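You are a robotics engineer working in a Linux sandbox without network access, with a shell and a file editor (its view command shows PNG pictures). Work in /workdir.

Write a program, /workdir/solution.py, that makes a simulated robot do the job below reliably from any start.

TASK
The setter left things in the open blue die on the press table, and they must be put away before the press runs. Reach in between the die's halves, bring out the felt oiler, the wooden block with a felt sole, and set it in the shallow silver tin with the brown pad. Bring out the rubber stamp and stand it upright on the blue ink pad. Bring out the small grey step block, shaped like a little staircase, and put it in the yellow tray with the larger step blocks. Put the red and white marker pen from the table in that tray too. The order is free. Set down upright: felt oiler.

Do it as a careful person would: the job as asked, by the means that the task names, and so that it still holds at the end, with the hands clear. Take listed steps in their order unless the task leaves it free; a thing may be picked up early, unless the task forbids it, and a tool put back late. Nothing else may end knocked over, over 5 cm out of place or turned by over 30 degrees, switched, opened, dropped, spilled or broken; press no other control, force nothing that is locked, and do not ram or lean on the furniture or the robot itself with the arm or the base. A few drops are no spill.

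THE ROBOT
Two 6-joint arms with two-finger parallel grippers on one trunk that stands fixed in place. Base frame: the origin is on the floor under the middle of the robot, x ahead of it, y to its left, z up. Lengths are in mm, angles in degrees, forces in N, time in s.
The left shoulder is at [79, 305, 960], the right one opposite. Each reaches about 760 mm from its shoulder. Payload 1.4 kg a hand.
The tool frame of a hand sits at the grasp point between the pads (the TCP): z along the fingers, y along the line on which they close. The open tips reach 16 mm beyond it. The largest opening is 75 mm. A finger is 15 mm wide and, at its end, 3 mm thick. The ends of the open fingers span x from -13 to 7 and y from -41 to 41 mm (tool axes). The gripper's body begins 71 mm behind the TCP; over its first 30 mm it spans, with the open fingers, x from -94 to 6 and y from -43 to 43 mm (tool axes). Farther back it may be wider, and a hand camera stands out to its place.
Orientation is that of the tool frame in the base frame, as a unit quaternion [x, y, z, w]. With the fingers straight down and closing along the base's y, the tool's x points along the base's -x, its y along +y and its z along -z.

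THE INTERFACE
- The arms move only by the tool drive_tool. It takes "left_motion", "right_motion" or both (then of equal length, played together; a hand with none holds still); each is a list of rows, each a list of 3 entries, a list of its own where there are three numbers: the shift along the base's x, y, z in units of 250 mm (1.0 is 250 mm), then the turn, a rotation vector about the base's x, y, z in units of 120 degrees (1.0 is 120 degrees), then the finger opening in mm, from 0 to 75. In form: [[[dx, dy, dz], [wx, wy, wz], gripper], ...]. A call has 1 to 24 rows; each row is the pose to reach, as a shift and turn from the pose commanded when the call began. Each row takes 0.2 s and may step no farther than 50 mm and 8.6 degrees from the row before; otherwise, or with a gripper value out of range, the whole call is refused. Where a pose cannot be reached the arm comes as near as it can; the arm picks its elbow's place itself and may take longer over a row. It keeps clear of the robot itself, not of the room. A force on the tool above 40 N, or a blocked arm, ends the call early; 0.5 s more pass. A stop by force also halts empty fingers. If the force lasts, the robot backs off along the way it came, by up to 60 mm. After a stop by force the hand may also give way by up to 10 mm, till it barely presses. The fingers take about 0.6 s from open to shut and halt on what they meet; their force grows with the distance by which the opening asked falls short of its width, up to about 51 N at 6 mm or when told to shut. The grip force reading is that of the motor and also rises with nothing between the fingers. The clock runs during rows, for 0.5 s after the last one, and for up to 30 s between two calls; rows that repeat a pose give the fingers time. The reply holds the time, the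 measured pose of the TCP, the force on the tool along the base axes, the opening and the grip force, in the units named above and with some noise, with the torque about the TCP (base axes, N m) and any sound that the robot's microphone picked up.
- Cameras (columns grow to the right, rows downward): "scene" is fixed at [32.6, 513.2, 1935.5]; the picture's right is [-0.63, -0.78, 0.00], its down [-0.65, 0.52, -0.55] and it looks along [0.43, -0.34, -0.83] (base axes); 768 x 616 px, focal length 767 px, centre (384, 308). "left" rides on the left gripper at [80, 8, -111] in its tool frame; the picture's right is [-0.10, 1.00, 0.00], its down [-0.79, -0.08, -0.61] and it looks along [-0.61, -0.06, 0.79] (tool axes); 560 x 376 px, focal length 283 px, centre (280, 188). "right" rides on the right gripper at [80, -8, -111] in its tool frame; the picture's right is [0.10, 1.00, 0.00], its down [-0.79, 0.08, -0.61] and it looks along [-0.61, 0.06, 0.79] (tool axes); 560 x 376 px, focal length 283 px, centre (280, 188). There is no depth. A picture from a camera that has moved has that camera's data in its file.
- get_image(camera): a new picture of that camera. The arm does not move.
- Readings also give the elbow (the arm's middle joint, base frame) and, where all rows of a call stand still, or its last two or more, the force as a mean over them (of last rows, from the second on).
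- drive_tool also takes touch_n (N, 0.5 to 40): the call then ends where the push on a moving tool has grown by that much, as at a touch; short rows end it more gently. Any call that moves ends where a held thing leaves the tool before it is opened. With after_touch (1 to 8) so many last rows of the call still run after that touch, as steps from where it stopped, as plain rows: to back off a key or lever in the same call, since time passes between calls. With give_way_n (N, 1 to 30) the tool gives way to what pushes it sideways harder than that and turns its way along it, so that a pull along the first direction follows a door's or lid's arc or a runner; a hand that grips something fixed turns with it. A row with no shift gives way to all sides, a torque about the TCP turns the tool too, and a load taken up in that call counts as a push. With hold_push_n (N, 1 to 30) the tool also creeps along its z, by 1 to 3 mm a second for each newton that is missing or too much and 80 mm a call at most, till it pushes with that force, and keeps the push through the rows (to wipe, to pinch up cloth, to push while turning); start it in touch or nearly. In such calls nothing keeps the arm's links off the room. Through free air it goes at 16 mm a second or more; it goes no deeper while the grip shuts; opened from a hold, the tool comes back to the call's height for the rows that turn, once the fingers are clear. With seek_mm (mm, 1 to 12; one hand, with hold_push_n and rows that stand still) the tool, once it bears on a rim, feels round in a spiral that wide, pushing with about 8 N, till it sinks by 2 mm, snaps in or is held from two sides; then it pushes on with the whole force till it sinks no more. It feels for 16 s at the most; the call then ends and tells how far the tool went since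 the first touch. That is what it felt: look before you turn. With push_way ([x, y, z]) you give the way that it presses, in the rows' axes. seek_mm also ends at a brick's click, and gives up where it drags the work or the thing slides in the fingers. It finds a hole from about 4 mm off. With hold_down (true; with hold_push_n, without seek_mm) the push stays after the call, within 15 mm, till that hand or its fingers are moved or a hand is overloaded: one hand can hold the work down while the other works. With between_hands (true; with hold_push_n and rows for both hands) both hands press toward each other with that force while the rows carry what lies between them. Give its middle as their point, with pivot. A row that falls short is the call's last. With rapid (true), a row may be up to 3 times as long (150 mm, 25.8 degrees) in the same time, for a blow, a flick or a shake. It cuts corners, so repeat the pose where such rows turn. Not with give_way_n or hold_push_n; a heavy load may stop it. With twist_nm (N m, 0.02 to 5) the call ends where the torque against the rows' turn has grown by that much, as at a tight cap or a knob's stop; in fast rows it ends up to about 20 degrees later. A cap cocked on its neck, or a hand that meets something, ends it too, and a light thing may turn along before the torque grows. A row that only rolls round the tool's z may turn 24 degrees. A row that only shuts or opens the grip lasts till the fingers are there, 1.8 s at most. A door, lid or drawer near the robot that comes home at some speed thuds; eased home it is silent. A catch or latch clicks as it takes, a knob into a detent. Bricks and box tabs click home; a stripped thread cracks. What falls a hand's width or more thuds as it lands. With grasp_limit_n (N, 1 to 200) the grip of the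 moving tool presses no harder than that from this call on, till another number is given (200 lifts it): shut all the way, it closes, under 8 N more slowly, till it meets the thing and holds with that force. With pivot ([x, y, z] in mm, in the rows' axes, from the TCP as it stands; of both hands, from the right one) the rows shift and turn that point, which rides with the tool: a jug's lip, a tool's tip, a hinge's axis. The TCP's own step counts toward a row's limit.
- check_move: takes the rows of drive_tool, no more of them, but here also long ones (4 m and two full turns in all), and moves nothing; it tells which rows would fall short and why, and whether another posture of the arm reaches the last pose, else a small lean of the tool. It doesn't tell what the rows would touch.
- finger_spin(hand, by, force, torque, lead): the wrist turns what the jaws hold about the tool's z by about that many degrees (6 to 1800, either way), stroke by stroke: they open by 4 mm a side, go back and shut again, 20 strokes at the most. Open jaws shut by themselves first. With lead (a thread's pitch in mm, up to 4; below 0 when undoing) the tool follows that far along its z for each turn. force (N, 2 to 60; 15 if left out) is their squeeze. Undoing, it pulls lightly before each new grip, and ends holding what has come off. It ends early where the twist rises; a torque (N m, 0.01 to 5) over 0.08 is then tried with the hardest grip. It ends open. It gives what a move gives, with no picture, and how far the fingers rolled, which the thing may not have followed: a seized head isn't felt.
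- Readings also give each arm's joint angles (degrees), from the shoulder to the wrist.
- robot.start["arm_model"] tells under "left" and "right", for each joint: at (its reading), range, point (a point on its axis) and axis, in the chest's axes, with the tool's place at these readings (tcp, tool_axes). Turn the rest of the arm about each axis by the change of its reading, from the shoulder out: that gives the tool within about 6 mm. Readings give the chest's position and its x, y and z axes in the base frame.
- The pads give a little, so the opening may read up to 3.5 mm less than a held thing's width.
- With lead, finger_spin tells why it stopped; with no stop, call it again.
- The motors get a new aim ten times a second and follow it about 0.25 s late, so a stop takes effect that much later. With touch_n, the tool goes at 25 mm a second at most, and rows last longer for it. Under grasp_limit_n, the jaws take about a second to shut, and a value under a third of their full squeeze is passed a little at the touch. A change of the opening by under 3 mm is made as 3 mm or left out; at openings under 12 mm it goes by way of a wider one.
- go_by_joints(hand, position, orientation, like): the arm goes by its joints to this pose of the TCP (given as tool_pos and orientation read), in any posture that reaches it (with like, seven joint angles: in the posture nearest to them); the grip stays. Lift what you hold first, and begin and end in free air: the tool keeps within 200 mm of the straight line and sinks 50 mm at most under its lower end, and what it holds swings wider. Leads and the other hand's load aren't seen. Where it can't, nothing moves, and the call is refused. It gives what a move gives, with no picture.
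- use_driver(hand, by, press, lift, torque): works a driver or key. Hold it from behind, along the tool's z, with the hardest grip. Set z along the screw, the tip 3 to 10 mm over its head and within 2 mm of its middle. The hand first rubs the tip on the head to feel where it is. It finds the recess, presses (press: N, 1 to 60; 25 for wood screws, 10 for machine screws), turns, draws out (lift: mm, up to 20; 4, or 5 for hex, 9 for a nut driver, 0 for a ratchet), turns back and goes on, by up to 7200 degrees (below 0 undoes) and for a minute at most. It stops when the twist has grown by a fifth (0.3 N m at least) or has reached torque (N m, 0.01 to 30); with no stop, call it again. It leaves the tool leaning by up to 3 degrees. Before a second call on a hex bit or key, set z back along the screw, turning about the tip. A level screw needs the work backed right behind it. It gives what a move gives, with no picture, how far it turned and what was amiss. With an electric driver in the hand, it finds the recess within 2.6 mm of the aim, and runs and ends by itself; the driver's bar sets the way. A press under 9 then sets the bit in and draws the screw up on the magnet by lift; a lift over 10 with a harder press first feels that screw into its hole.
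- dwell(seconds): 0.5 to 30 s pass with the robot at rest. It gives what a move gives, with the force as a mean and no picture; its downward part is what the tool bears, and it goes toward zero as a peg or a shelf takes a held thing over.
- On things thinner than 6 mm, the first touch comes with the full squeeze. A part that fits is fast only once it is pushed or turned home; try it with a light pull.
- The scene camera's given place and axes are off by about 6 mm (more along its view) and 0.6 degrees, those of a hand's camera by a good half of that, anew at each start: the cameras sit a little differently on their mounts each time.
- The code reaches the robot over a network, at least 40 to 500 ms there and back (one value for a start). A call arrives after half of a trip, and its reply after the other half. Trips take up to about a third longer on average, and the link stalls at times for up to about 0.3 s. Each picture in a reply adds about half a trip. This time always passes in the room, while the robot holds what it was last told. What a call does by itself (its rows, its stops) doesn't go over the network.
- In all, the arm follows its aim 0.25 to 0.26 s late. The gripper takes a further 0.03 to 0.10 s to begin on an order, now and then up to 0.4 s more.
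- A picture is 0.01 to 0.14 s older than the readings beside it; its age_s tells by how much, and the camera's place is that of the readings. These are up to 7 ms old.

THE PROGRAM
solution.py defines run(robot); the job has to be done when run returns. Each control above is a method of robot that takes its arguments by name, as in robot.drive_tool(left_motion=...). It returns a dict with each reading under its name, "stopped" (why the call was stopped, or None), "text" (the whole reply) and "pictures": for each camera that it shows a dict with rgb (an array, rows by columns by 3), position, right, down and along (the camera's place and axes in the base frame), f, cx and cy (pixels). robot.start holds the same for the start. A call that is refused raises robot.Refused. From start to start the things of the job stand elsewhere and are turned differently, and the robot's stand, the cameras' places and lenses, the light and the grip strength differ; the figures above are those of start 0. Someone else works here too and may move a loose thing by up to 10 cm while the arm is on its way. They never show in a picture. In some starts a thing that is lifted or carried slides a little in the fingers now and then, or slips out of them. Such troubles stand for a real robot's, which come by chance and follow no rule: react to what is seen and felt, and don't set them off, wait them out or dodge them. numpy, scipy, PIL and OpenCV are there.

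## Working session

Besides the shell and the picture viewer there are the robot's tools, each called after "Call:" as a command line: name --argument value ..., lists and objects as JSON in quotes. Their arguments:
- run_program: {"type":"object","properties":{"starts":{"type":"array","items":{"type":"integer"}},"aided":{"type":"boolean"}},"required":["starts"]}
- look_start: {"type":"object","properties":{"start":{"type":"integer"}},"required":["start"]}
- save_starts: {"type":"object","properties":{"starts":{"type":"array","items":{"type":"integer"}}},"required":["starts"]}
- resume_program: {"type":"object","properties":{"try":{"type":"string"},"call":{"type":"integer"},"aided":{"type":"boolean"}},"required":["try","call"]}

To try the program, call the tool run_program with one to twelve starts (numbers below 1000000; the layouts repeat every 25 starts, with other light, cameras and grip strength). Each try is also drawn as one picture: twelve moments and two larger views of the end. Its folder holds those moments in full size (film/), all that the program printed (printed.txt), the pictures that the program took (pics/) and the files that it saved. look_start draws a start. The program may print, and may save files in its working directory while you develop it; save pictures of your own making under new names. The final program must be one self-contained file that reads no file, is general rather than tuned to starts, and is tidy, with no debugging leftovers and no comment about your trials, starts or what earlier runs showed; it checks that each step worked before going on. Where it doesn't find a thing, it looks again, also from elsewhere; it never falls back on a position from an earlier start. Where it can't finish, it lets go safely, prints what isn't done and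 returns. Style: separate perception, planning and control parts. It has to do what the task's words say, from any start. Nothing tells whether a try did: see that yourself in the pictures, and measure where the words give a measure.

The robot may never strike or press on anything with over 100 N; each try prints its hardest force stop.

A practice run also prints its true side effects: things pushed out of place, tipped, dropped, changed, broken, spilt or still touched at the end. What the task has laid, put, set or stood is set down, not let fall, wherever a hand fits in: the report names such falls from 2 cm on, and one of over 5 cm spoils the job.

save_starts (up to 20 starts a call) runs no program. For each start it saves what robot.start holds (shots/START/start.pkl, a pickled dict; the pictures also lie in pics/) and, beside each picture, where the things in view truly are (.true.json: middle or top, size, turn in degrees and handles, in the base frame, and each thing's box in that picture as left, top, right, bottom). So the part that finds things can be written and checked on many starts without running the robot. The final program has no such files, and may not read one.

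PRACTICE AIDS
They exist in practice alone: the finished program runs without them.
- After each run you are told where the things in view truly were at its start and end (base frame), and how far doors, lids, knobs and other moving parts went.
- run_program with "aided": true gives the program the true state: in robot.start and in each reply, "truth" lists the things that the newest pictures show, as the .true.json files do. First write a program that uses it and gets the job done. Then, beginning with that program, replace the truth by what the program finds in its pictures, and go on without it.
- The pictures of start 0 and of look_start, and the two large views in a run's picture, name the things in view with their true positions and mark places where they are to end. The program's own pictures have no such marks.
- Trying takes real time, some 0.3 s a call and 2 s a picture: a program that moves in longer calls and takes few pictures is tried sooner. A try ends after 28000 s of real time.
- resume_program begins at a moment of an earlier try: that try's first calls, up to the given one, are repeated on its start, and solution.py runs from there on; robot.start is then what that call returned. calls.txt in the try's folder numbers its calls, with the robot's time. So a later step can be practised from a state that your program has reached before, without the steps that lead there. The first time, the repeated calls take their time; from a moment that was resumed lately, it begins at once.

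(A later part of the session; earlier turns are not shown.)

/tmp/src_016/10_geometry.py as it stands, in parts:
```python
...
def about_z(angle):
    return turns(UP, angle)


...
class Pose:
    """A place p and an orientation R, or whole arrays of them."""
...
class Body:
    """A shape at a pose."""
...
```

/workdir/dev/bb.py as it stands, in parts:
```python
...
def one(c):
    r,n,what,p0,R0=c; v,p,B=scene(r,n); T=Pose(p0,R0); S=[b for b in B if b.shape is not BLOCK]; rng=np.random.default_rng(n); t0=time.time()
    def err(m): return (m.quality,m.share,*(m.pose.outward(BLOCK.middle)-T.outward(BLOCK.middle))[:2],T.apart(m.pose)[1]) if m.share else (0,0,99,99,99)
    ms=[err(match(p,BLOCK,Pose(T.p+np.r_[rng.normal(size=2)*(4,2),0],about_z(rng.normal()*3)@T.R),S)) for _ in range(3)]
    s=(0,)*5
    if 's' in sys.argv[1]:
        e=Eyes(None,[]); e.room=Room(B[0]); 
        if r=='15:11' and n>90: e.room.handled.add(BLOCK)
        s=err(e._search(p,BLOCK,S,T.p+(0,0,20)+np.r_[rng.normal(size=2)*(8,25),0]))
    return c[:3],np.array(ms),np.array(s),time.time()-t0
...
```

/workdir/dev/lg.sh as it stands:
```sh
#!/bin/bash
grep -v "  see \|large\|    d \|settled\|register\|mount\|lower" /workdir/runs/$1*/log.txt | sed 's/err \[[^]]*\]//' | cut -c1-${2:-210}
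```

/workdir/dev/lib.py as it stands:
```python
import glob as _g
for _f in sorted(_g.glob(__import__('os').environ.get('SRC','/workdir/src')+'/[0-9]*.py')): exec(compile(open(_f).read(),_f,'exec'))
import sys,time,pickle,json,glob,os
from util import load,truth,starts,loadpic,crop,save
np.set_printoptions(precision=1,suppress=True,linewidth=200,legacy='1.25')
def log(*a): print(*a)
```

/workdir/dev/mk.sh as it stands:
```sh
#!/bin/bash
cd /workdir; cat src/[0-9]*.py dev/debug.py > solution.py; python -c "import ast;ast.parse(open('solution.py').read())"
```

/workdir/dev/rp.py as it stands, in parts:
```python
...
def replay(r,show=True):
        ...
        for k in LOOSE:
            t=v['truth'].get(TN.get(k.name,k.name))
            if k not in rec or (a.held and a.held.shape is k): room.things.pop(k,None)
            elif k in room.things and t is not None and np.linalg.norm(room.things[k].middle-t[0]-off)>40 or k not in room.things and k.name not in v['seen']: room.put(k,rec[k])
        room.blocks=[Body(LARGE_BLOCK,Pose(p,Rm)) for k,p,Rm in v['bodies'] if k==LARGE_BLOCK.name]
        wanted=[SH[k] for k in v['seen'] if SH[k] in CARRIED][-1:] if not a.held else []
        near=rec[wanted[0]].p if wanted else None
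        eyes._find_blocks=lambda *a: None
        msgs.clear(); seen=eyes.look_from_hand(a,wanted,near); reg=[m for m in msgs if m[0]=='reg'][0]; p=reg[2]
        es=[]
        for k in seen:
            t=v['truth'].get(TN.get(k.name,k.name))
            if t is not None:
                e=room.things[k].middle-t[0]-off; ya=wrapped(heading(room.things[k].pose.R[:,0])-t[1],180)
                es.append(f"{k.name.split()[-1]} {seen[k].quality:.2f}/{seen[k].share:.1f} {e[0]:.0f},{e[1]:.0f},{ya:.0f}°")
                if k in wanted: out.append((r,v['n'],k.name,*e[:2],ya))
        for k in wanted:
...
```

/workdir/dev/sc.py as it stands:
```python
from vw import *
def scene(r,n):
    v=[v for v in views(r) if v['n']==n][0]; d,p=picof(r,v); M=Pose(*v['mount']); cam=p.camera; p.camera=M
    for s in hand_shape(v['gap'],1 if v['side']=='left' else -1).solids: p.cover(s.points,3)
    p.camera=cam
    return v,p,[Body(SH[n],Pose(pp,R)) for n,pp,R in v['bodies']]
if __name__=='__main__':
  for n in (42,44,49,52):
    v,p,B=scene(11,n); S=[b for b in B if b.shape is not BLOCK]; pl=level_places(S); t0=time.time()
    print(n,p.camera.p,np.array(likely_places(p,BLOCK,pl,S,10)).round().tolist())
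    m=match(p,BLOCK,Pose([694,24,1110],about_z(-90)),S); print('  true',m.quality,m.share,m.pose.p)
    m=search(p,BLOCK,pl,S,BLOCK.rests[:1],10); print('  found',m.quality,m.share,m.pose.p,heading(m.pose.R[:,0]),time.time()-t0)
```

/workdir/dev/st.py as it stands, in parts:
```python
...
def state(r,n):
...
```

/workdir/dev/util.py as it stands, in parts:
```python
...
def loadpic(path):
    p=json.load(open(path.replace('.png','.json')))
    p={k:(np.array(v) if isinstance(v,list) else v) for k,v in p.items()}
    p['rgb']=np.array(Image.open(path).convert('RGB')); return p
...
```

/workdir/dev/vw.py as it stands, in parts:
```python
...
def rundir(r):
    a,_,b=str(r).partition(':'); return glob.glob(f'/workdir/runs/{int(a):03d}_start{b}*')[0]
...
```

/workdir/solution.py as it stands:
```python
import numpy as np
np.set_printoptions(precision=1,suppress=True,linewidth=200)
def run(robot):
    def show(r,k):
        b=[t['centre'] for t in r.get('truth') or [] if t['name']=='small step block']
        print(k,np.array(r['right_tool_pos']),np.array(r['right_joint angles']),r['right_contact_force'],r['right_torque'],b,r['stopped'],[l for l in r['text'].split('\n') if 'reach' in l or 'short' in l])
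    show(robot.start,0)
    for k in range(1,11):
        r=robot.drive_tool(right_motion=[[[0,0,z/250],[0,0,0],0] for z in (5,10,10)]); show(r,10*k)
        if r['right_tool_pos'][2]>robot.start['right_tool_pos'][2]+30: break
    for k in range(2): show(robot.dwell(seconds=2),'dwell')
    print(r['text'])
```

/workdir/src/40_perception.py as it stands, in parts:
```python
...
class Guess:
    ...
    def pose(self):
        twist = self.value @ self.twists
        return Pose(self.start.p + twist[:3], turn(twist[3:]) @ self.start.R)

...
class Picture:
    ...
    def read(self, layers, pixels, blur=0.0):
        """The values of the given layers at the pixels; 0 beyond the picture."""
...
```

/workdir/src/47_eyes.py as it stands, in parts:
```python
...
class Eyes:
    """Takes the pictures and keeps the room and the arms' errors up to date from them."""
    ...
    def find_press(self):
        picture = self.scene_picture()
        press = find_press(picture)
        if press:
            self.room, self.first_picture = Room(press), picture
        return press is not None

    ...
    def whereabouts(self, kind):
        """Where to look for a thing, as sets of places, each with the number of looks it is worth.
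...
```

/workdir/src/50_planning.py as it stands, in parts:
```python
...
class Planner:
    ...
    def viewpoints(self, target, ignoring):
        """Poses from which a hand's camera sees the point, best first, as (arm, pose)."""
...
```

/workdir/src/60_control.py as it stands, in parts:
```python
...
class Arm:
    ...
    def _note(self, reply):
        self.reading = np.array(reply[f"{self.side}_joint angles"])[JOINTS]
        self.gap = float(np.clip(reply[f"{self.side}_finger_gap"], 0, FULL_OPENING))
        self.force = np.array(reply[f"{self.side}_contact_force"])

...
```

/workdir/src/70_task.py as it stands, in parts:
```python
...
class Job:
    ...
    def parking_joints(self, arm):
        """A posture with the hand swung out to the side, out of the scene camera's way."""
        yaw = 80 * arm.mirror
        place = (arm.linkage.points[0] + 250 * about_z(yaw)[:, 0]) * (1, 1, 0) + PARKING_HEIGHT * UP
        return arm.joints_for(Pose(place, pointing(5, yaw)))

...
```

```bash
cd /workdir/dev; cat > drop.py <<'E'

# practice only: let things go during a carry, to exercise the recovery
_DROPS = {BLOCK: 3, PEN: 1, OILER: 1, STAMP: 1}
_travel, _drive0 = Job.travel, Arm._drive
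_rng = np.random.default_rng()
def travel(self, arm, joints):
    arm.doomed = bool(arm.held and _DROPS[arm.held.shape] > 0)
    try: _travel(self, arm, joints)
    finally: arm.doomed = False
def _drive(self, shifts, spins, **options):
    if getattr(self, "doomed", False) and len(shifts) >= 9:
        self.doomed = False; _DROPS[self.held.shape] -= 1
        k = int(_rng.integers(3, len(shifts) - 3)); gap = min(75, self.gap + 14)
        rows = [[(a / 250).tolist(), (b / 120).tolist(), 0.0 if i < k - 1 else gap] for i, (a, b) in enumerate(zip(shifts[:k + 3], spins))]
        self._note(self.robot.drive_tool(**{f"{self.side}_motion": rows}))
        log("DROP", self.held.shape.name, k, len(shifts), self.pose.p)
        return _drive0(self, np.zeros((3, 3)), np.zeros((3, 3)))
    return _drive0(self, shifts, spins, **options)
Job.travel, Arm._drive = travel, _drive
E
sed -i 's/seen=eyes.look_from_hand(a,wanted,near)/seen=eyes.look_from_hand(a,wanted,room.places_for(wanted[0],near,200) if wanted else None)/' rp.py
sed -i 's/s=err(e._search(p,BLOCK,S,T.p+(0,0,20)+np.r_\[rng.normal(size=2)\*(8,25),0\]))/e.room.things={b.shape:b for b in S if b.shape in LOOSE}; s=err(e._search(p,BLOCK,S,e.room.places_for(BLOCK,T.p+np.r_[rng.normal(size=2)*(8,25),0],200)))/' bb.py
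export OMP_NUM_THREADS=1 OPENBLAS_NUM_THREADS=1
cat > tw.py <<'E'
from st import *
import lib
r=sys.argv[1]; F=sorted(glob.glob(rundir(r)+'/pics/*_scene.png')); room,arms,pl=state(r,int(sys.argv[2]))
class Rob:
    def get_image(s,camera): return dict(pictures={camera:s.d})
rob=Rob(); e=Eyes(rob,arms); j=Job.__new__(Job)
for a in arms: a.reading=Job.parking_joints(j,a)-a.error[:6]; a.held=None
rob.d=loadpic(F[1]); e.find_press(); e.room=room; room.vacated=[Body(BLOCK,Pose(room.press.pose.p+(90,-110,210),about_z(-90)))]
room.things.pop(BLOCK,None); room.dropped.add(BLOCK); room.last_places[BLOCK]=np.array(eval(sys.argv[4]))
rob.d=loadpic(F[int(sys.argv[3])]); t0=time.time()
for P,n in e.whereabouts(BLOCK): print(len(P),n,P[:3].round().tolist(),len(pl.viewpoints(P[0]+15*UP,BLOCK)),time.time()-t0)
E
timeout 300 python tw.py 16:8 18 3 "[600,-340,915.]"; timeout 280 python rp.py 13:0 q
```

```text
  spot [ 672.9 -308.  1108.3] 0.62
  spot [ 711.4 -375.1 1110. ] 0.39
  spot [ 715.8 -430.1 1059. ] 0.28
38 2 [[673.0, -308.0, 1108.0], [685.0, -308.0, 1108.0], [661.0, -308.0, 1108.0]] 29 0.6049840450286865
50 2 [[711.0, -375.0, 1110.0], [711.0, -387.0, 1110.0], [711.0, -363.0, 1110.0]] 25 0.7122700214385986
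45 2 [[716.0, -430.0, 1059.0], [716.0, -442.0, 1059.0], [728.0, -430.0, 1059.0]] 25 0.8295841217041016
2189 6 [[569.0, -428.0, 900.0], [668.0, -408.0, 920.0], [680.0, -408.0, 920.0]] 30 1.002013921737671
small step block 4 missed 0 median [2.  2.4 0.4] p90 [3.5 3.7 1.5] max [3.6 3.9 1.9]
marker pen 3 missed 0 median [0.4 0.7 0.4] p90 [4.4 2.1 0.6] max [5.4 2.5 0.6]
felt oiler 5 missed 0 median [3.7 1.  1. ] p90 [5.6 1.6 2.2] max [6.5 1.9 2.9]
rubber stamp 8 missed 0 median [1.9 0.9 1. ] p90 [4.3 2.5 2. ] max [7.4 4.4 2.1]
```

```bash
cd /workdir; sed -i 's/^_DROPS = .*/_DROPS = {BLOCK: 3, PEN: 0, OILER: 1, STAMP: 1}/' dev/drop.py; bash dev/mk.sh; cat dev/drop.py >> solution.py; python -c "exec(open('solution.py').read())"; rm -f log.txt
```

```text
(no output)
```

Call:
run_program --starts '[8,17]' --aided true

```text
start 8: the program ran to its end; ended at 1450 s after 382 calls; force stops 0; side effects: ink pad was pushed out of place; oil pad was dropped, not set down; small step block was let fall 9 cm into its place; picture: runs/018_start8/film.png
truly, at the start (base frame, mm): felt oiler middle [737.0, -120.0, 1133.0], turned -90.0 degrees; oil tin top [433.0, -42.0, 904.0], turned 66.0 degrees; rubber stamp middle [740.0, -220.0, 1149.0], turned -90.0 degrees; small step block middle [740.0, -330.0, 1127.0], turned -90.0 degrees; parts tray middle [441.0, -465.0, 937.0], turned -101.0 degrees; marker pen middle [553.0, -154.0, 909.0], turned 95.0 degrees; ink pad middle [432.0, -237.0, 908.0], turned -102.0 degrees; oil pad tin middle [433.0, -42.0, 908.0], turned 66.0 degrees; large step block middle [385.0, -492.0, 924.0], turned -102.0 degrees; large step block middle [463.0, -508.0, 924.0], turned -94.0 degrees; front heel block middle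 [662.0, 205.0, 909.0], turned -90.0 degrees; strap clamp middle [660.0, 400.0, 910.0], turned -86.0 degrees; front die strap middle [662.0, 140.0, 928.0], turned -90.0 degrees; clamp nut middle [662.0, 122.0, 946.0], turned -90.0 degrees
truly, at the end (base frame, mm): felt oiler middle [431.0, -40.0, 935.0], turned -113.0 degrees; oil tin top [433.0, -42.0, 904.0], turned 66.0 degrees; rubber stamp middle [349.0, -237.0, 953.0], turned -65.0 degrees; ink pad top [341.0, -238.0, 914.0], turned -64.0 degrees; small step block middle [450.0, -327.0, 916.0], turned -105.0 degrees; parts tray middle [441.0, -465.0, 937.0], turned -101.0 degrees; marker pen middle [433.0, -454.0, 912.0], turned -101.0 degrees; ink pad middle [373.0, -222.0, 908.0], turned -64.0 degrees; oil pad tin middle [433.0, -42.0, 908.0], turned 66.0 degrees; large step block middle [397.0, -417.0, 924.0], turned -106.0 degrees; large step block middle [486.0, -435.0, 924.0], turned -92.0 degrees; large step block middle [463.0, -508.0, 924.0], turned -94.0 degrees
truly, parts that move: die lifter pad slides from 0 (shut) to 52 (open) mm: -0 at the start, -0 to -0 on the way, -0 at the end
Setback: the small step block slipped out of the fingers.
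Setback: the small step block is nowhere to be seen.
Setback: the small step block slipped out of the fingers.
Setback: no grip brings the small step block to the yellow tray.
Setback: no grip brings the small step block to the yellow tray.
Setback: no grip brings the small step block to the yellow tray.
RESULT small step block False
Setback: the fingers missed the marker pen.
Setback: the marker pen lies otherwise than was planned for.
RESULT marker pen True
Setback: the felt oiler slipped out of the fingers.
RESULT felt oiler True
Setback: the rubber stamp slipped out of the fingers.
Setback: the rubber stamp is nowhere to be seen.
RESULT rubber stamp True
Setback: no grip brings the small step block to the yellow tray.
^^
  File "solution.py", line 1903, in tour
    result = self.look_at(places[0], kind, places[distances < 200])
  File "solution.py", line 1888, in look_at
    self.go(arm, pose)
    ~~~~~~~^^^^^^^^^^^
  File "solution.py", line 1859, in go
    self.travel(arm, arm.joints_for(pose))
    ~~~~~~~~~~~^^^^^^^^^^^^^^^^^^^^^^^^^^^
  File "solution.py", line 2219, in travel
    try: _travel(self, arm, joints)
         ~~~~~~~^^^^^^^^^^^^^^^^^^^
  File "solution.py", line 1848, in travel
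    arm.follow(path, 0.7 if arm.held else 1.0)
    ~~~~~~~~~~^^^^^^^^^^^^^^^^^^^^^^^^^^^^^^^^
  File "solution.py", line 1737, in follow
    if not self._drive(*poses[0].offset(poses[1:]), **options):
           ~~~~~~~~~~~^^^^^^^^^^^^^^^^^^^^^^^^^^^^^^^^^^^^^^^^
  File "solution.py", line 2229, in _drive
    return _drive0(self, shifts, spins, **options)
  File "solution.py", line 1709, in _drive
    reply = self.robot.drive_tool(**{f"{self.side}_motion": rows}, **options)
  File "solution.py", line 2193, in call
    reply = getattr(s.r, name)(**kw); _S["n"] += 1
    return self._answer()
           ~~~~~~~~~~~~^^
    nap()
    ~~~^^
       ~~~~~~~~~~~~~^^^^^^^^^^^^^^^^^^^^
  File "solution.py", line 2200, in _alarm
    def _alarm(*a): raise _Late()
                    ^^^^^^^^^^^^^
<run_path>._Late

cpu 813.366682873 real 2700.027292251587

start 17: the program ran to its end; ended at 1505 s after 382 calls; force stops 1, the hardest at 40 N; side effects: oil pad tipped; oil pad was dropped, not set down; stamp was dropped, not set down; small step block was let fall 16 cm into its place; picture: runs/018_start17/film.png
truly, at the start (base frame, mm): felt oiler middle [687.0, 280.0, 1133.0], turned -90.0 degrees; oil tin top [390.0, 350.0, 904.0], turned -90.0 degrees; rubber stamp middle [690.0, 180.0, 1149.0], turned -90.0 degrees; ink pad top [401.0, 170.0, 914.0], turned 103.0 degrees; small step block middle [690.0, 70.0, 1127.0], turned -90.0 degrees; parts tray middle [400.0, -50.0, 937.0], turned -90.0 degrees; marker pen middle [534.0, 241.0, 909.0], turned -127.0 degrees; oil pad tin middle [390.0, 350.0, 908.0], turned -90.0 degrees; ink pad middle [366.0, 162.0, 908.0], turned 103.0 degrees; large step block middle [350.0, -13.0, 924.0], turned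 -95.0 degrees; large step block middle [430.0, -13.0, 924.0], turned -81.0 degrees; clamp nut middle [612.0, 522.0, 946.0], turned -90.0 degrees; front die strap middle [612.0, 540.0, 928.0], turned -90.0 degrees; large step block middle [430.0, -88.0, 924.0], turned -83.0 degrees; spanner middle [620.0, -630.0, 904.0], turned -82.0 degrees
truly, at the end (base frame, mm): felt oiler middle [379.0, 354.0, 935.0], turned 175.0 degrees; rubber stamp middle [404.0, 172.0, 953.0], turned 126.0 degrees; ink pad top [402.0, 170.0, 914.0], turned 103.0 degrees; parts tray middle [400.0, -50.0, 937.0], turned -90.0 degrees; marker pen middle [399.0, -55.0, 914.0], turned 177.0 degrees; large step block middle [350.0, -13.0, 924.0], turned -95.0 degrees; ink pad middle [367.0, 162.0, 908.0], turned 103.0 degrees; large step block middle [430.0, -13.0, 924.0], turned -81.0 degrees; oil pad tin middle [389.0, 350.0, 908.0], turned -90.0 degrees
truly, parts that move: die lifter pad slides from 0 (shut) to 52 (open) mm: -0 at the start, -0 to -0 on the way, -0 at the end
all step block slipped out of the fingers.
Setback: the small step block is nowhere to be seen.
Setback: the small step block is nowhere to be seen.
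RESULT small step block False
Setback: the fingers missed the marker pen.
Setback: the left arm was stopped (stopped in row 1 (left hand): the force on the tool passed its limit at 40 N (the readings are from after the stop); the commanded pose is now the measured one).
RESULT marker pen True
Setback: the felt oiler lies otherwise than was planned for.
Setback: the left arm was stopped (stopped in row 1 (left hand): the held thing left the tool; the commanded pose is now the measured one).
Setback: the felt oiler slipped out of the fingers.
Setback: no grip brings the felt oiler to the oil tin.
Setback: something is in the way of the felt oiler.
RESULT felt oiler True
Setback: the rubber stamp slipped out of the fingers.
RESULT rubber stamp True
Setback: the small step block is nowhere to be seen.
^^
  File "solution.py", line 1903, in tour
    result = self.look_at(places[0], kind, places[distances < 200])
  File "solution.py", line 1888, in look_at
    self.go(arm, pose)
    ~~~~~~~^^^^^^^^^^^
  File "solution.py", line 1859, in go
    self.travel(arm, arm.joints_for(pose))
    ~~~~~~~~~~~^^^^^^^^^^^^^^^^^^^^^^^^^^^
  File "solution.py", line 2219, in travel
    try: _travel(self, arm, joints)
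         ~~~~~~~^^^^^^^^^^^^^^^^^^^
  File "solution.py", line 1848, in travel
    arm.follow(path, 0.7 if arm.held else 1.0)
    ~~~~~~~~~~^^^^^^^^^^^^^^^^^^^^^^^^^^^^^^^^
  File "solution.py", line 1737, in follow
    if not self._drive(*poses[0].offset(poses[1:]), **options):
           ~~~~~~~~~~~^^^^^^^^^^^^^^^^^^^^^^^^^^^^^^^^^^^^^^^^
  File "solution.py", line 2229, in _drive
    return _drive0(self, shifts, spins, **options)
  File "solution.py", line 1709, in _drive
    reply = self.robot.drive_tool(**{f"{self.side}_motion": rows}, **options)
  File "solution.py", line 2193, in call
    reply = getattr(s.r, name)(**kw); _S["n"] += 1
    return self._answer()
           ~~~~~~~~~~~~^^
    nap()
    ~~~^^
       ~~~~~~~~~~~~~^^^^^^^^^^^^^^^^^^^^
  File "solution.py", line 2200, in _alarm
    def _alarm(*a): raise _Late()
                    ^^^^^^^^^^^^^
<run_path>._Late

cpu 681.135408212 real 2700.012819290161
```

```bash
cd /workdir; bash dev/lg.sh 018_start8 190 | tail -n +7 | grep -v "placing\|  miss" | cut -c1-190
```

```text
[13 48s]   view right True  [('oiler', [8.0, 3.0, 0.0]), ('block', [-1.0, -3.0, 0.0])]
[13 48s] PLAN small step block 0 right 31.6 [ 414.7 -418.5  920.8] [-4.7 39.3 59.2 -5.5 85.6 -0.2] [-26.   24.4  87.2  64.9  96.1  59.9]
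[15 68s]   view right True  [('oiler', [6.0, 3.0, 0.0]), ('block', [-2.0, -3.0, 0.0])]
[18 72s]   view right True  [('block', [-1.0, -4.0, 0.0])]
[27 88s]   grip small step block tool [ 739.4 -342.4 1135.6] true (array([ 740., -330., 1127.]), -90.0, 0) force [-2.5  0.5  0.4]
[28 89s]   gap 33.8 34
[36 102s] DROP small step block 5 21 [ 591.2 -370.5 1210.1]
[37 111s] SETBACK the small step block slipped out of the fingers
[43 122s]   spot [ 448.9 -151.9  900. ] 1.74
[43 122s]   spot [ 357.8 -180.2  909. ] 1.27
[43 122s]   spot [ 424.8 -271.9  900. ] 1.08
[43 122s]   spot [ 312.9 -228.   913. ] 0.81
[46 133s]   view right True  [('pad', [-1.0, -4.0, -1.0]), ('tin', [-3.0, -3.0, 1.0]), ('pen', [-4.0, -3.0, 1.0])]
[48 166s]   view right True  [('pad', [1.0, -3.0, -1.0]), ('tin', [-3.0, -3.0, 1.0]), ('pen', [-4.0, -4.0, 1.0])]
[50 192s]   view right True  [('tray', [5.0, -3.0, 2.0]), ('pad', [-0.0, -3.0, -1.0]), ('tin', [-3.0, -3.0, 1.0]), ('pen', [-4.0, -3.0, 1.0])]
[52 225s]   view right True  [('tray', [-1.0, 0.0, 2.0]), ('pad', [-1.0, -2.0, -1.0]), ('tin', [-3.0, -3.0, 1.0]), ('pen', [-5.0, -2.0, 1.0]), ('block', [-95.0, -42.0, 22.0])]
[54 248s]   view right True  [('tray', [3.0, -2.0, 2.0]), ('pad', [-0.0, -3.0, -1.0]), ('tin', [-3.0, -3.0, 1.0]), ('pen', [-4.0, -3.0, 1.0])]
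[56 282s]   view right True  [('tray', [3.0, -0.0, 2.0])]
[58 305s]   view right True  [('tray', [4.0, 1.0, 2.0])]
[60 326s]   view right True  [('oiler', [-2.0, -3.0, 0.0])]
[62 357s]   view right True  [('tray', [4.0, 2.0, 2.0])]
[64 377s]   view right True  [('oiler', [-1.0, -3.0, 0.0])]
[67 398s]   view right True  [('tray', [3.0, -0.0, 2.0])]
[67 398s] SETBACK the small step block is nowhere to be seen
[70 414s]   spot [ 448.9 -151.9  900. ] 1.82
[70 414s]   spot [ 357.6 -181.   909. ] 1.36
[70 414s]   spot [ 424.8 -271.9  900. ] 1.11
[70 414s]   spot [ 313.7 -229.7  913. ] 0.85
[73 424s]   view right True  [('pad', [-2.0, -4.0, -1.0]), ('tin', [-3.0, -3.0, 1.0]), ('pen', [-3.0, -4.0, 1.0]), ('block', [-2.0, -3.0, 0.0])]
[75 455s]   view right True  [('pad', [-1.0, -4.0, -1.0]), ('tin', [-2.0, -4.0, 1.0]), ('pen', [-3.0, -4.0, 1.0]), ('block', [-2.0, -4.0, 0.0])]
[75 455s] PLAN small step block 0 right 26.0 [ 451.3 -428.8  921. ] [ 18.1  31.8  76.4  64.7  67.  -72.4] [-18.6  25.   85.6  59.8 112.1  65.6]
[77 466s]   view right True  [('pad', [-4.0, -1.0, -1.0]), ('tin', [-3.0, -2.0, 1.0]), ('pen', [-3.0, -5.0, 1.0]), ('block', [-2.0, -2.0, 0.0])]
[81 474s]   grip small step block tool [ 465.8 -140.9  924.1] true (array([ 460., -146.,  916.]), 1.0, 90) force [ 1.5 -0.1  0.8]
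[82 476s]   gap 41.2 34
[85 480s] DROP small step block 14 22 [ 467.1 -281.1 1048.4]
[86 490s] SETBACK the small step block slipped out of the fingers
[92 501s]   spot [ 448.8 -355.9  900. ] 1.4
[92 501s]   spot [ 357.6 -180.3  909. ] 1.34
[92 501s]   spot [ 313.5 -228.8  913. ] 0.86
[92 501s]   spot [ 410.7 -261.2  909. ] 0.8
[94 508s]   view right True  [('tray', [0.0, 4.0, 2.0]), ('pen', [1.0, -2.0, 1.0]), ('block', [4.0, -1.0, 0.0])]
[94 508s] SETBACK no grip brings the small step block to the yellow tray
[97 540s]   spot [ 448.8 -355.9  900. ] 1.4
[97 540s]   spot [ 357.9 -181.5  909. ] 1.29
[97 540s]   spot [ 313.9 -230.   913. ] 0.85
[97 540s]   spot [ 411.2 -262.2  909. ] 0.8
[99 548s]   view right True  [('tray', [3.0, 1.0, 2.0]), ('pen', [-0.0, -2.0, 1.0]), ('block', [4.0, -2.0, 0.0])]
[99 548s] SETBACK no grip brings the small step block to the yellow tray
[102 583s]   spot [ 448.8 -355.9  900. ] 1.38
[102 583s]   spot [ 357.9 -181.6  909. ] 1.29
[102 583s]   spot [ 313.9 -230.1  913. ] 0.86
[102 583s]   spot [ 417.  -165.7  909. ] 0.8
[104 591s]   view right True  [('tray', [3.0, 1.0, 2.0]), ('pen', [-0.0, -3.0, 1.0]), ('block', [4.0, -2.0, 0.0])]
[104 591s] SETBACK no grip brings the small step block to the yellow tray
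[104 591s] RESULT small step block False
[104 591s] PLAN marker pen 0 right 12.9 [ 437.  -435.5  906.5] [ 17.5  38.3  67.   56.8  78.7 -77.3] [-22.7  23.1  87.6  55.6  82.1 -10.8]
[108 628s]   view right True  [('tin', [-3.0, -2.0, 1.0]), ('pen', [-3.0, -4.0, 1.0])]
[118 646s]   grip marker pen tool [ 548.5 -161.4  923.7] true (array([599., -84., 909.]), 87.0, 18) force [3.2 0.9 5.5]
[119 649s]   gap 0.1 18
[119 649s] SETBACK the fingers missed the marker pen
[122 655s] PLAN marker pen 0 right 12.4 [ 437.  -435.5  906.5] [ 17.5  37.   69.6  55.6  78.6 -77.6] [-22.8  22.7  88.5  55.   82.  -10.9]
[125 666s]   view right True  [('pad', [-1.0, -8.0, -1.0]), ('tin', [-3.0, -2.0, 1.0]), ('pen', [-2.0, -4.0, 1.0])]
[125 666s] SETBACK the marker pen lies otherwise than was planned for
[126 671s] PLAN marker pen 0 right 15.0 [ 438.3 -428.2  907.1] [ 19.6  43.1  62.9  44.   70.  -66.6] [-26.2  10.  108.1  34.7  73.6  -9.3]
[129 681s]   view right True  [('tin', [-3.0, -3.0, 1.0]), ('pen', [-2.0, -3.0, 1.0])]
[131 684s]   view right True  [('tin', [-3.0, -2.0, 1.0]), ('pen', [-2.0, -3.0, 1.0])]
[136 694s]   grip marker pen tool [590.6 -96.7 924.2] true (array([599., -84., 909.]), 87.0, 18) force [ 1.5 -1.2  7.6]
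[137 696s]   gap 15.8 18
[144 720s]   grip 0.87 0.79 1 [-1.6  0.6  3.2] [0.  0.3 0.2]
[144 720s]   view right True  [('tray', [5.0, 2.0, 2.0]), ('oiler', [1.0, -2.0, 0.0])]
[148 736s]   grip 0.9 0.81 1 [-0.2 -0.1  0.2] [-0.1 -0.1  0.3]
[148 736s]   view right True  [('tray', [1.0, 3.0, 2.0])]
[157 764s]   release marker pen tool [ 435.4 -451.4  920. ] true (array([ 437., -455.,  913.]), -101.0, 9) force [-0.9  1.3  9.5]
[161 770s]   view right False  [('tray', [9.0, -13.0, 2.0])]
[161 770s] RESULT marker pen True
[161 770s] PLAN felt oiler 1 right 35.4 [397.1 198.2 900. ] [ 19.7  47.7  40.2   7.4 109.2   1.7] [ 70.2  45.2  93.7 -40.1 144.9   7.1]
[164 780s]   view right True  [('oiler', [4.0, -2.0, 0.0])]
[167 785s]   view right True  [('oiler', [2.0, -2.0, 0.0])]
[177 802s]   grip felt oiler tool [ 735.4 -122.1 1141.4] true (array([ 737., -120., 1133.]), -90.0, 0) force [-0.5 -0.5  0.2]
[178 804s]   gap 59.2 60
[182 810s] DROP felt oiler 4 19 [ 602.1  -67.9 1215.1]
[183 816s] SETBACK the felt oiler slipped out of the fingers
[188 829s] PLAN felt oiler 0 right 8.8 [432.7 -45.2 911.5] [19.  25.2 87.6 37.4 93.7  6.4] [ 40.3  30.2  75.8  59.8 116.7  60.5]
[191 840s]   view right True  [('tin', [-3.0, -4.0, 1.0]), ('oiler', [-1.0, -3.0, 0.0])]
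[193 843s]   view right True  [('tin', [-4.0, -4.0, 1.0]), ('oiler', [-1.0, -3.0, 0.0])]
[196 849s]   grip felt oiler tool [ 508.3 -153.1  930.6] true (array([ 508., -150.,  923.]), -79.0, 0) force [ 0.  -0.1  1.8]
[197 852s]   gap 59.4 60
[201 860s]   grip 0.89 0.99 1 [-1.   0.4 -0.6] [0.3 0.2 0. ]
[201 860s]   view right True  [('tray', [2.0, -9.0, 2.0]), ('pad', [0.0, -7.0, -1.0]), ('tin', [-1.0, -5.0, 1.0])]
[208 872s]   release felt oiler tool [431.5 -48.1 940.1] true (array([431., -40., 935.]), -113.0, 1) force [4.2 4.4 7.2]
[212 878s]   view right True  [('tray', [3.0, -2.0, 2.0]), ('pad', [1.0, -8.0, -1.0]), ('tin', [-1.0, -5.0, 1.0]), ('oiler', [1.0, -6.0, -0.0])]
[212 878s] RESULT felt oiler True
[214 885s]   view right True  [('stamp', [4.0, -1.0, -0.0])]
[214 885s] PLAN rubber stamp 1 right 28.0 [ 411.6 -716.9  900. ] [ 8.7 43.7 40.2 11.1 97.5  0.7] [-59.3  24.4 122.6 -51.3  60.9  -2.8]
[217 896s]   view right True  [('stamp', [-2.0, -2.0, -0.0])]
[220 900s]   view right False  [('stamp', [1.0, -2.0, -0.0])]
[224 908s]   grip rubber stamp tool [ 737.1 -222.4 1173.6] true (array([ 740., -220., 1149.]), -90.0, 0) force [-9.  -0.6 -3.8]
[225 910s]   gap 30.1 32
[230 918s] DROP rubber stamp 4 23 [ 644.1 -296.5 1221.6]
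[231 923s] SETBACK the rubber stamp slipped out of the fingers
[237 935s]   spot [ 357.6 -181.9  909. ] 1.21
[237 935s]   spot [ 448.8 -355.9  900. ] 1.15
[237 935s]   spot [ 313.8 -230.7  913. ] 0.76
[237 935s]   spot [ 411.3 -262.3  909. ] 0.76
[240 952s]   view right True  [('pad', [0.0, -3.0, -1.0]), ('tin', [-3.0, -2.0, 1.0]), ('oiler', [-2.0, -1.0, -0.0])]
[242 959s]   view right True  [('tray', [1.0, 1.0, 2.0]), ('pad', [-7.0, -4.0, -1.0]), ('pen', [1.0, 4.0, 3.0])]
[244 966s]   view right True  [('tray', [1.0, -5.0, 2.0]), ('pen', [1.0, -1.0, 3.0])]
[246 976s]   view right True  [('tray', [-2.0, 1.0, 2.0]), ('pad', [-5.0, -4.0, -1.0]), ('tin', [-3.0, -2.0, 1.0]), ('oiler', [-2.0, -1.0, -0.0])]
[248 980s]   view right True  [('tray', [2.0, -2.0, 2.0]), ('pad', [-0.0, -3.0, -1.0]), ('tin', [-3.0, -3.0, 1.0]), ('pen', [-3.0, 1.0, 3.0]), ('oiler', [-2.0, -1.0, -0.0])]
[250 987s]   view right True  []
[252 992s]   view right True  []
[254 999s]   view right True  []
[256 1003s]   view right True  []
[258 1008s]   view right True  [('tray', [4.0, -2.0, 2.0])]
[260 1018s]   view right True  []
[262 1024s]   view right True  []
[264 1028s]   view right True  [('tray', [3.0, -1.0, 2.0])]
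[266 1036s]   view right True  []
[268 1044s]   view right True  []
[270 1050s]   view right True  []
[272 1055s]   view right True  [('tray', [4.0, -2.0, 2.0])]
[272 1055s] SETBACK the rubber stamp is nowhere to be seen
[274 1067s] PLAN rubber stamp 2 right 60.1 [ 496.8 -350.7  916.5] [ 12.7  39.4  64.4  65.4  93.  -11.4] [  3.6  30.7  78.1  65.5  80.3 -86.4]
[277 1105s]   view right True  [('tin', [-4.0, -3.0, 1.0]), ('oiler', [-2.0, -0.0, -0.0]), ('stamp', [3.0, -2.0, -2.0])]
[282 1114s]   grip rubber stamp tool [ 504.3 -213.5  922.9] true (array([ 482., -221.,  919.]), -72.0, 100) force [3.1 1.  1.1]
[283 1117s]   gap 29.2 32
[289 1129s]   grip 0.8 0.95 2 [ 2.7  1.2 -6.8] [0.5 8.4 0.1]
[289 1129s]   view right True  [('pad', [-4.0, -1.0, -1.0]), ('tin', [-4.0, -2.0, 1.0])]
[297 1146s]   release rubber stamp tool [ 503.2 -289.2  923.7] true (array([ 499., -312.,  927.]), -18.0, 121) force [7.2 0.1 7.2]
[300 1152s] PLAN rubber stamp 2 right 61.9 [ 496.8 -350.7  916.5] [  4.7  33.5  73.7  65.6  84.6 -70.4] [  4.6  31.1  77.4  65.9  82.9 -85.4]
[302 1169s]   view right True  [('pad', [1.0, -2.0, -1.0]), ('stamp', [-2.0, -1.0, 0.0])]
[305 1176s]   grip rubber stamp tool [ 501.9 -287.7  920.5] true (array([ 498., -308.,  916.]), -15.0, 89) force [ 5.1 -0.1  3.7]
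[306 1178s]   gap 30.0 32
[310 1186s]   grip 0.91 0.94 1 [-1.4 -0.1  2.5] [ 0.3 -0.9 -1. ]
[310 1186s]   view right True  [('pad', [2.0, -2.0, -1.0])]
[315 1198s]   release rubber stamp tool [ 492.1 -292.1  917.5] true (array([ 500., -315.,  917.]), 14.0, 94) force [5.1 0.  3.3]
[318 1204s] PLAN rubber stamp 1 right 28.1 [ 411.6 -716.9  900. ] [ 11.1  28.   85.3  61.1  99.7 -93.8] [-61.8  25.2 114.1 -36.   49.   -8.8]
[320 1210s]   view right False  [('pad', [-1.0, -1.0, -1.0]), ('stamp', [-1.0, 2.0, 0.0])]
[323 1216s]   grip rubber stamp tool [ 492.  -290.5  919.8] true (array([ 500., -314.,  916.]), 15.0, 89) force [-5.3  0.4  0.7]
[324 1219s]   gap 30.0 32
[331 1237s]   grip 0.83 0.95 1 [-0.2  1.1  0.8] [0.2 1.9 0.4]
[331 1237s]   view right True  []
[336 1248s]   release rubber stamp tool [ 407.3 -718.   966.1] true (array([ 415., -719.,  941.]), -105.0, 5) force [-1.1  0.7  5.4]
[337 1250s]   ! None None ["right hand out of reach, approached as far as the arm can: row 1 (row 1: the arm can't take that pose from this posture; short by 0.0 mm and 4.0 degrees)"]
[339 1254s] PLAN rubber stamp 0 right 4.4 [ 340.8 -243.8  914. ] [-50.9  40.6  58.5  46.   86.6  -4.8] [ 15.9 -19.4 126.2  39.8 101.   16.1]
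[341 1258s]   view right True  [('stamp', [-1.0, -4.0, -0.0])]
[343 1261s]   view right True  [('stamp', [-2.0, -5.0, -0.0])]
[349 1272s]   grip rubber stamp tool [ 416.7 -725.3  958.3] true (array([ 418., -721.,  939.]), -106.0, 0) force [-0.8  1.5 -1.9]
[350 1274s]   gap 28.9 32
[356 1289s]   grip 0.83 0.94 2 [-3.7  1.1 -4. ] [ 0.6 -2.   0.9]
[356 1289s]   view right True  [('tray', [4.0, -4.0, 2.0]), ('pad', [2.0, -5.0, -1.0]), ('tin', [-3.0, -3.0, 1.0]), ('oiler', [-0.0, 0.0, -0.0])]
[360 1298s]   release rubber stamp tool [ 349.6 -243.2  965.9] true (array([ 348., -237.,  953.]), -65.0, 1) force [0.1 0.9 7. ]
[364 1304s]   view right True  [('tray', [-1.0, -2.0, 2.0]), ('pad', [-5.0, -6.0, -1.0]), ('tin', [-3.0, -2.0, 1.0]), ('oiler', [-1.0, -0.0, -0.0]), ('stamp', [-1.0, -4.0, -1.0])]
[364 1304s] RESULT rubber stamp True
[368 1311s]   spot [ 358.  -181.2  909. ] 1.41
[368 1311s]   spot [ 448.8 -355.9  900. ] 0.9
[368 1311s]   spot [ 411.2 -262.   909. ] 0.78
[368 1311s]   spot [ 417.1 -165.4  909. ] 0.77
[371 1323s]   view right True  [('pad', [-1.0, -2.0, -1.0]), ('tin', [-3.0, -3.0, 1.0]), ('oiler', [-2.0, -1.0, -0.0]), ('stamp', [-1.0, -3.0, -1.0])]
[373 1356s]   view right True  [('tray', [-3.0, -0.0, 2.0]), ('pad', [-3.0, -4.0, -1.0]), ('tin', [-3.0, -3.0, 1.0]), ('oiler', [-1.0, -1.0, -0.0]), ('stamp', [-1.0, -3.0, -1.0])]
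[375 1372s]   view right True  [('tray', [-1.0, -1.0, 2.0]), ('pen', [-1.0, 2.0, 3.0]), ('block', [-0.0, -3.0, 0.0])]
[375 1372s] SETBACK no grip brings the small step block to the yellow tray
[378 1407s]   spot [ 358.  -180.8  909. ] 1.4
[378 1407s]   spot [ 448.8 -355.9  900. ] 0.88
[378 1407s]   spot [ 410.9 -261.8  909. ] 0.79
[378 1407s]   spot [ 417.2 -165.2  909. ] 0.75
[381 1417s]   view right True  [('pad', [-1.0, -3.0, -1.0]), ('tin', [-3.0, -2.0, 1.0]), ('oiler', [-2.0, -1.0, -0.0]), ('stamp', [-2.0, -3.0, -1.0])]
[381 1417s] cpu 813.366682873 real 2700.027292251587
```

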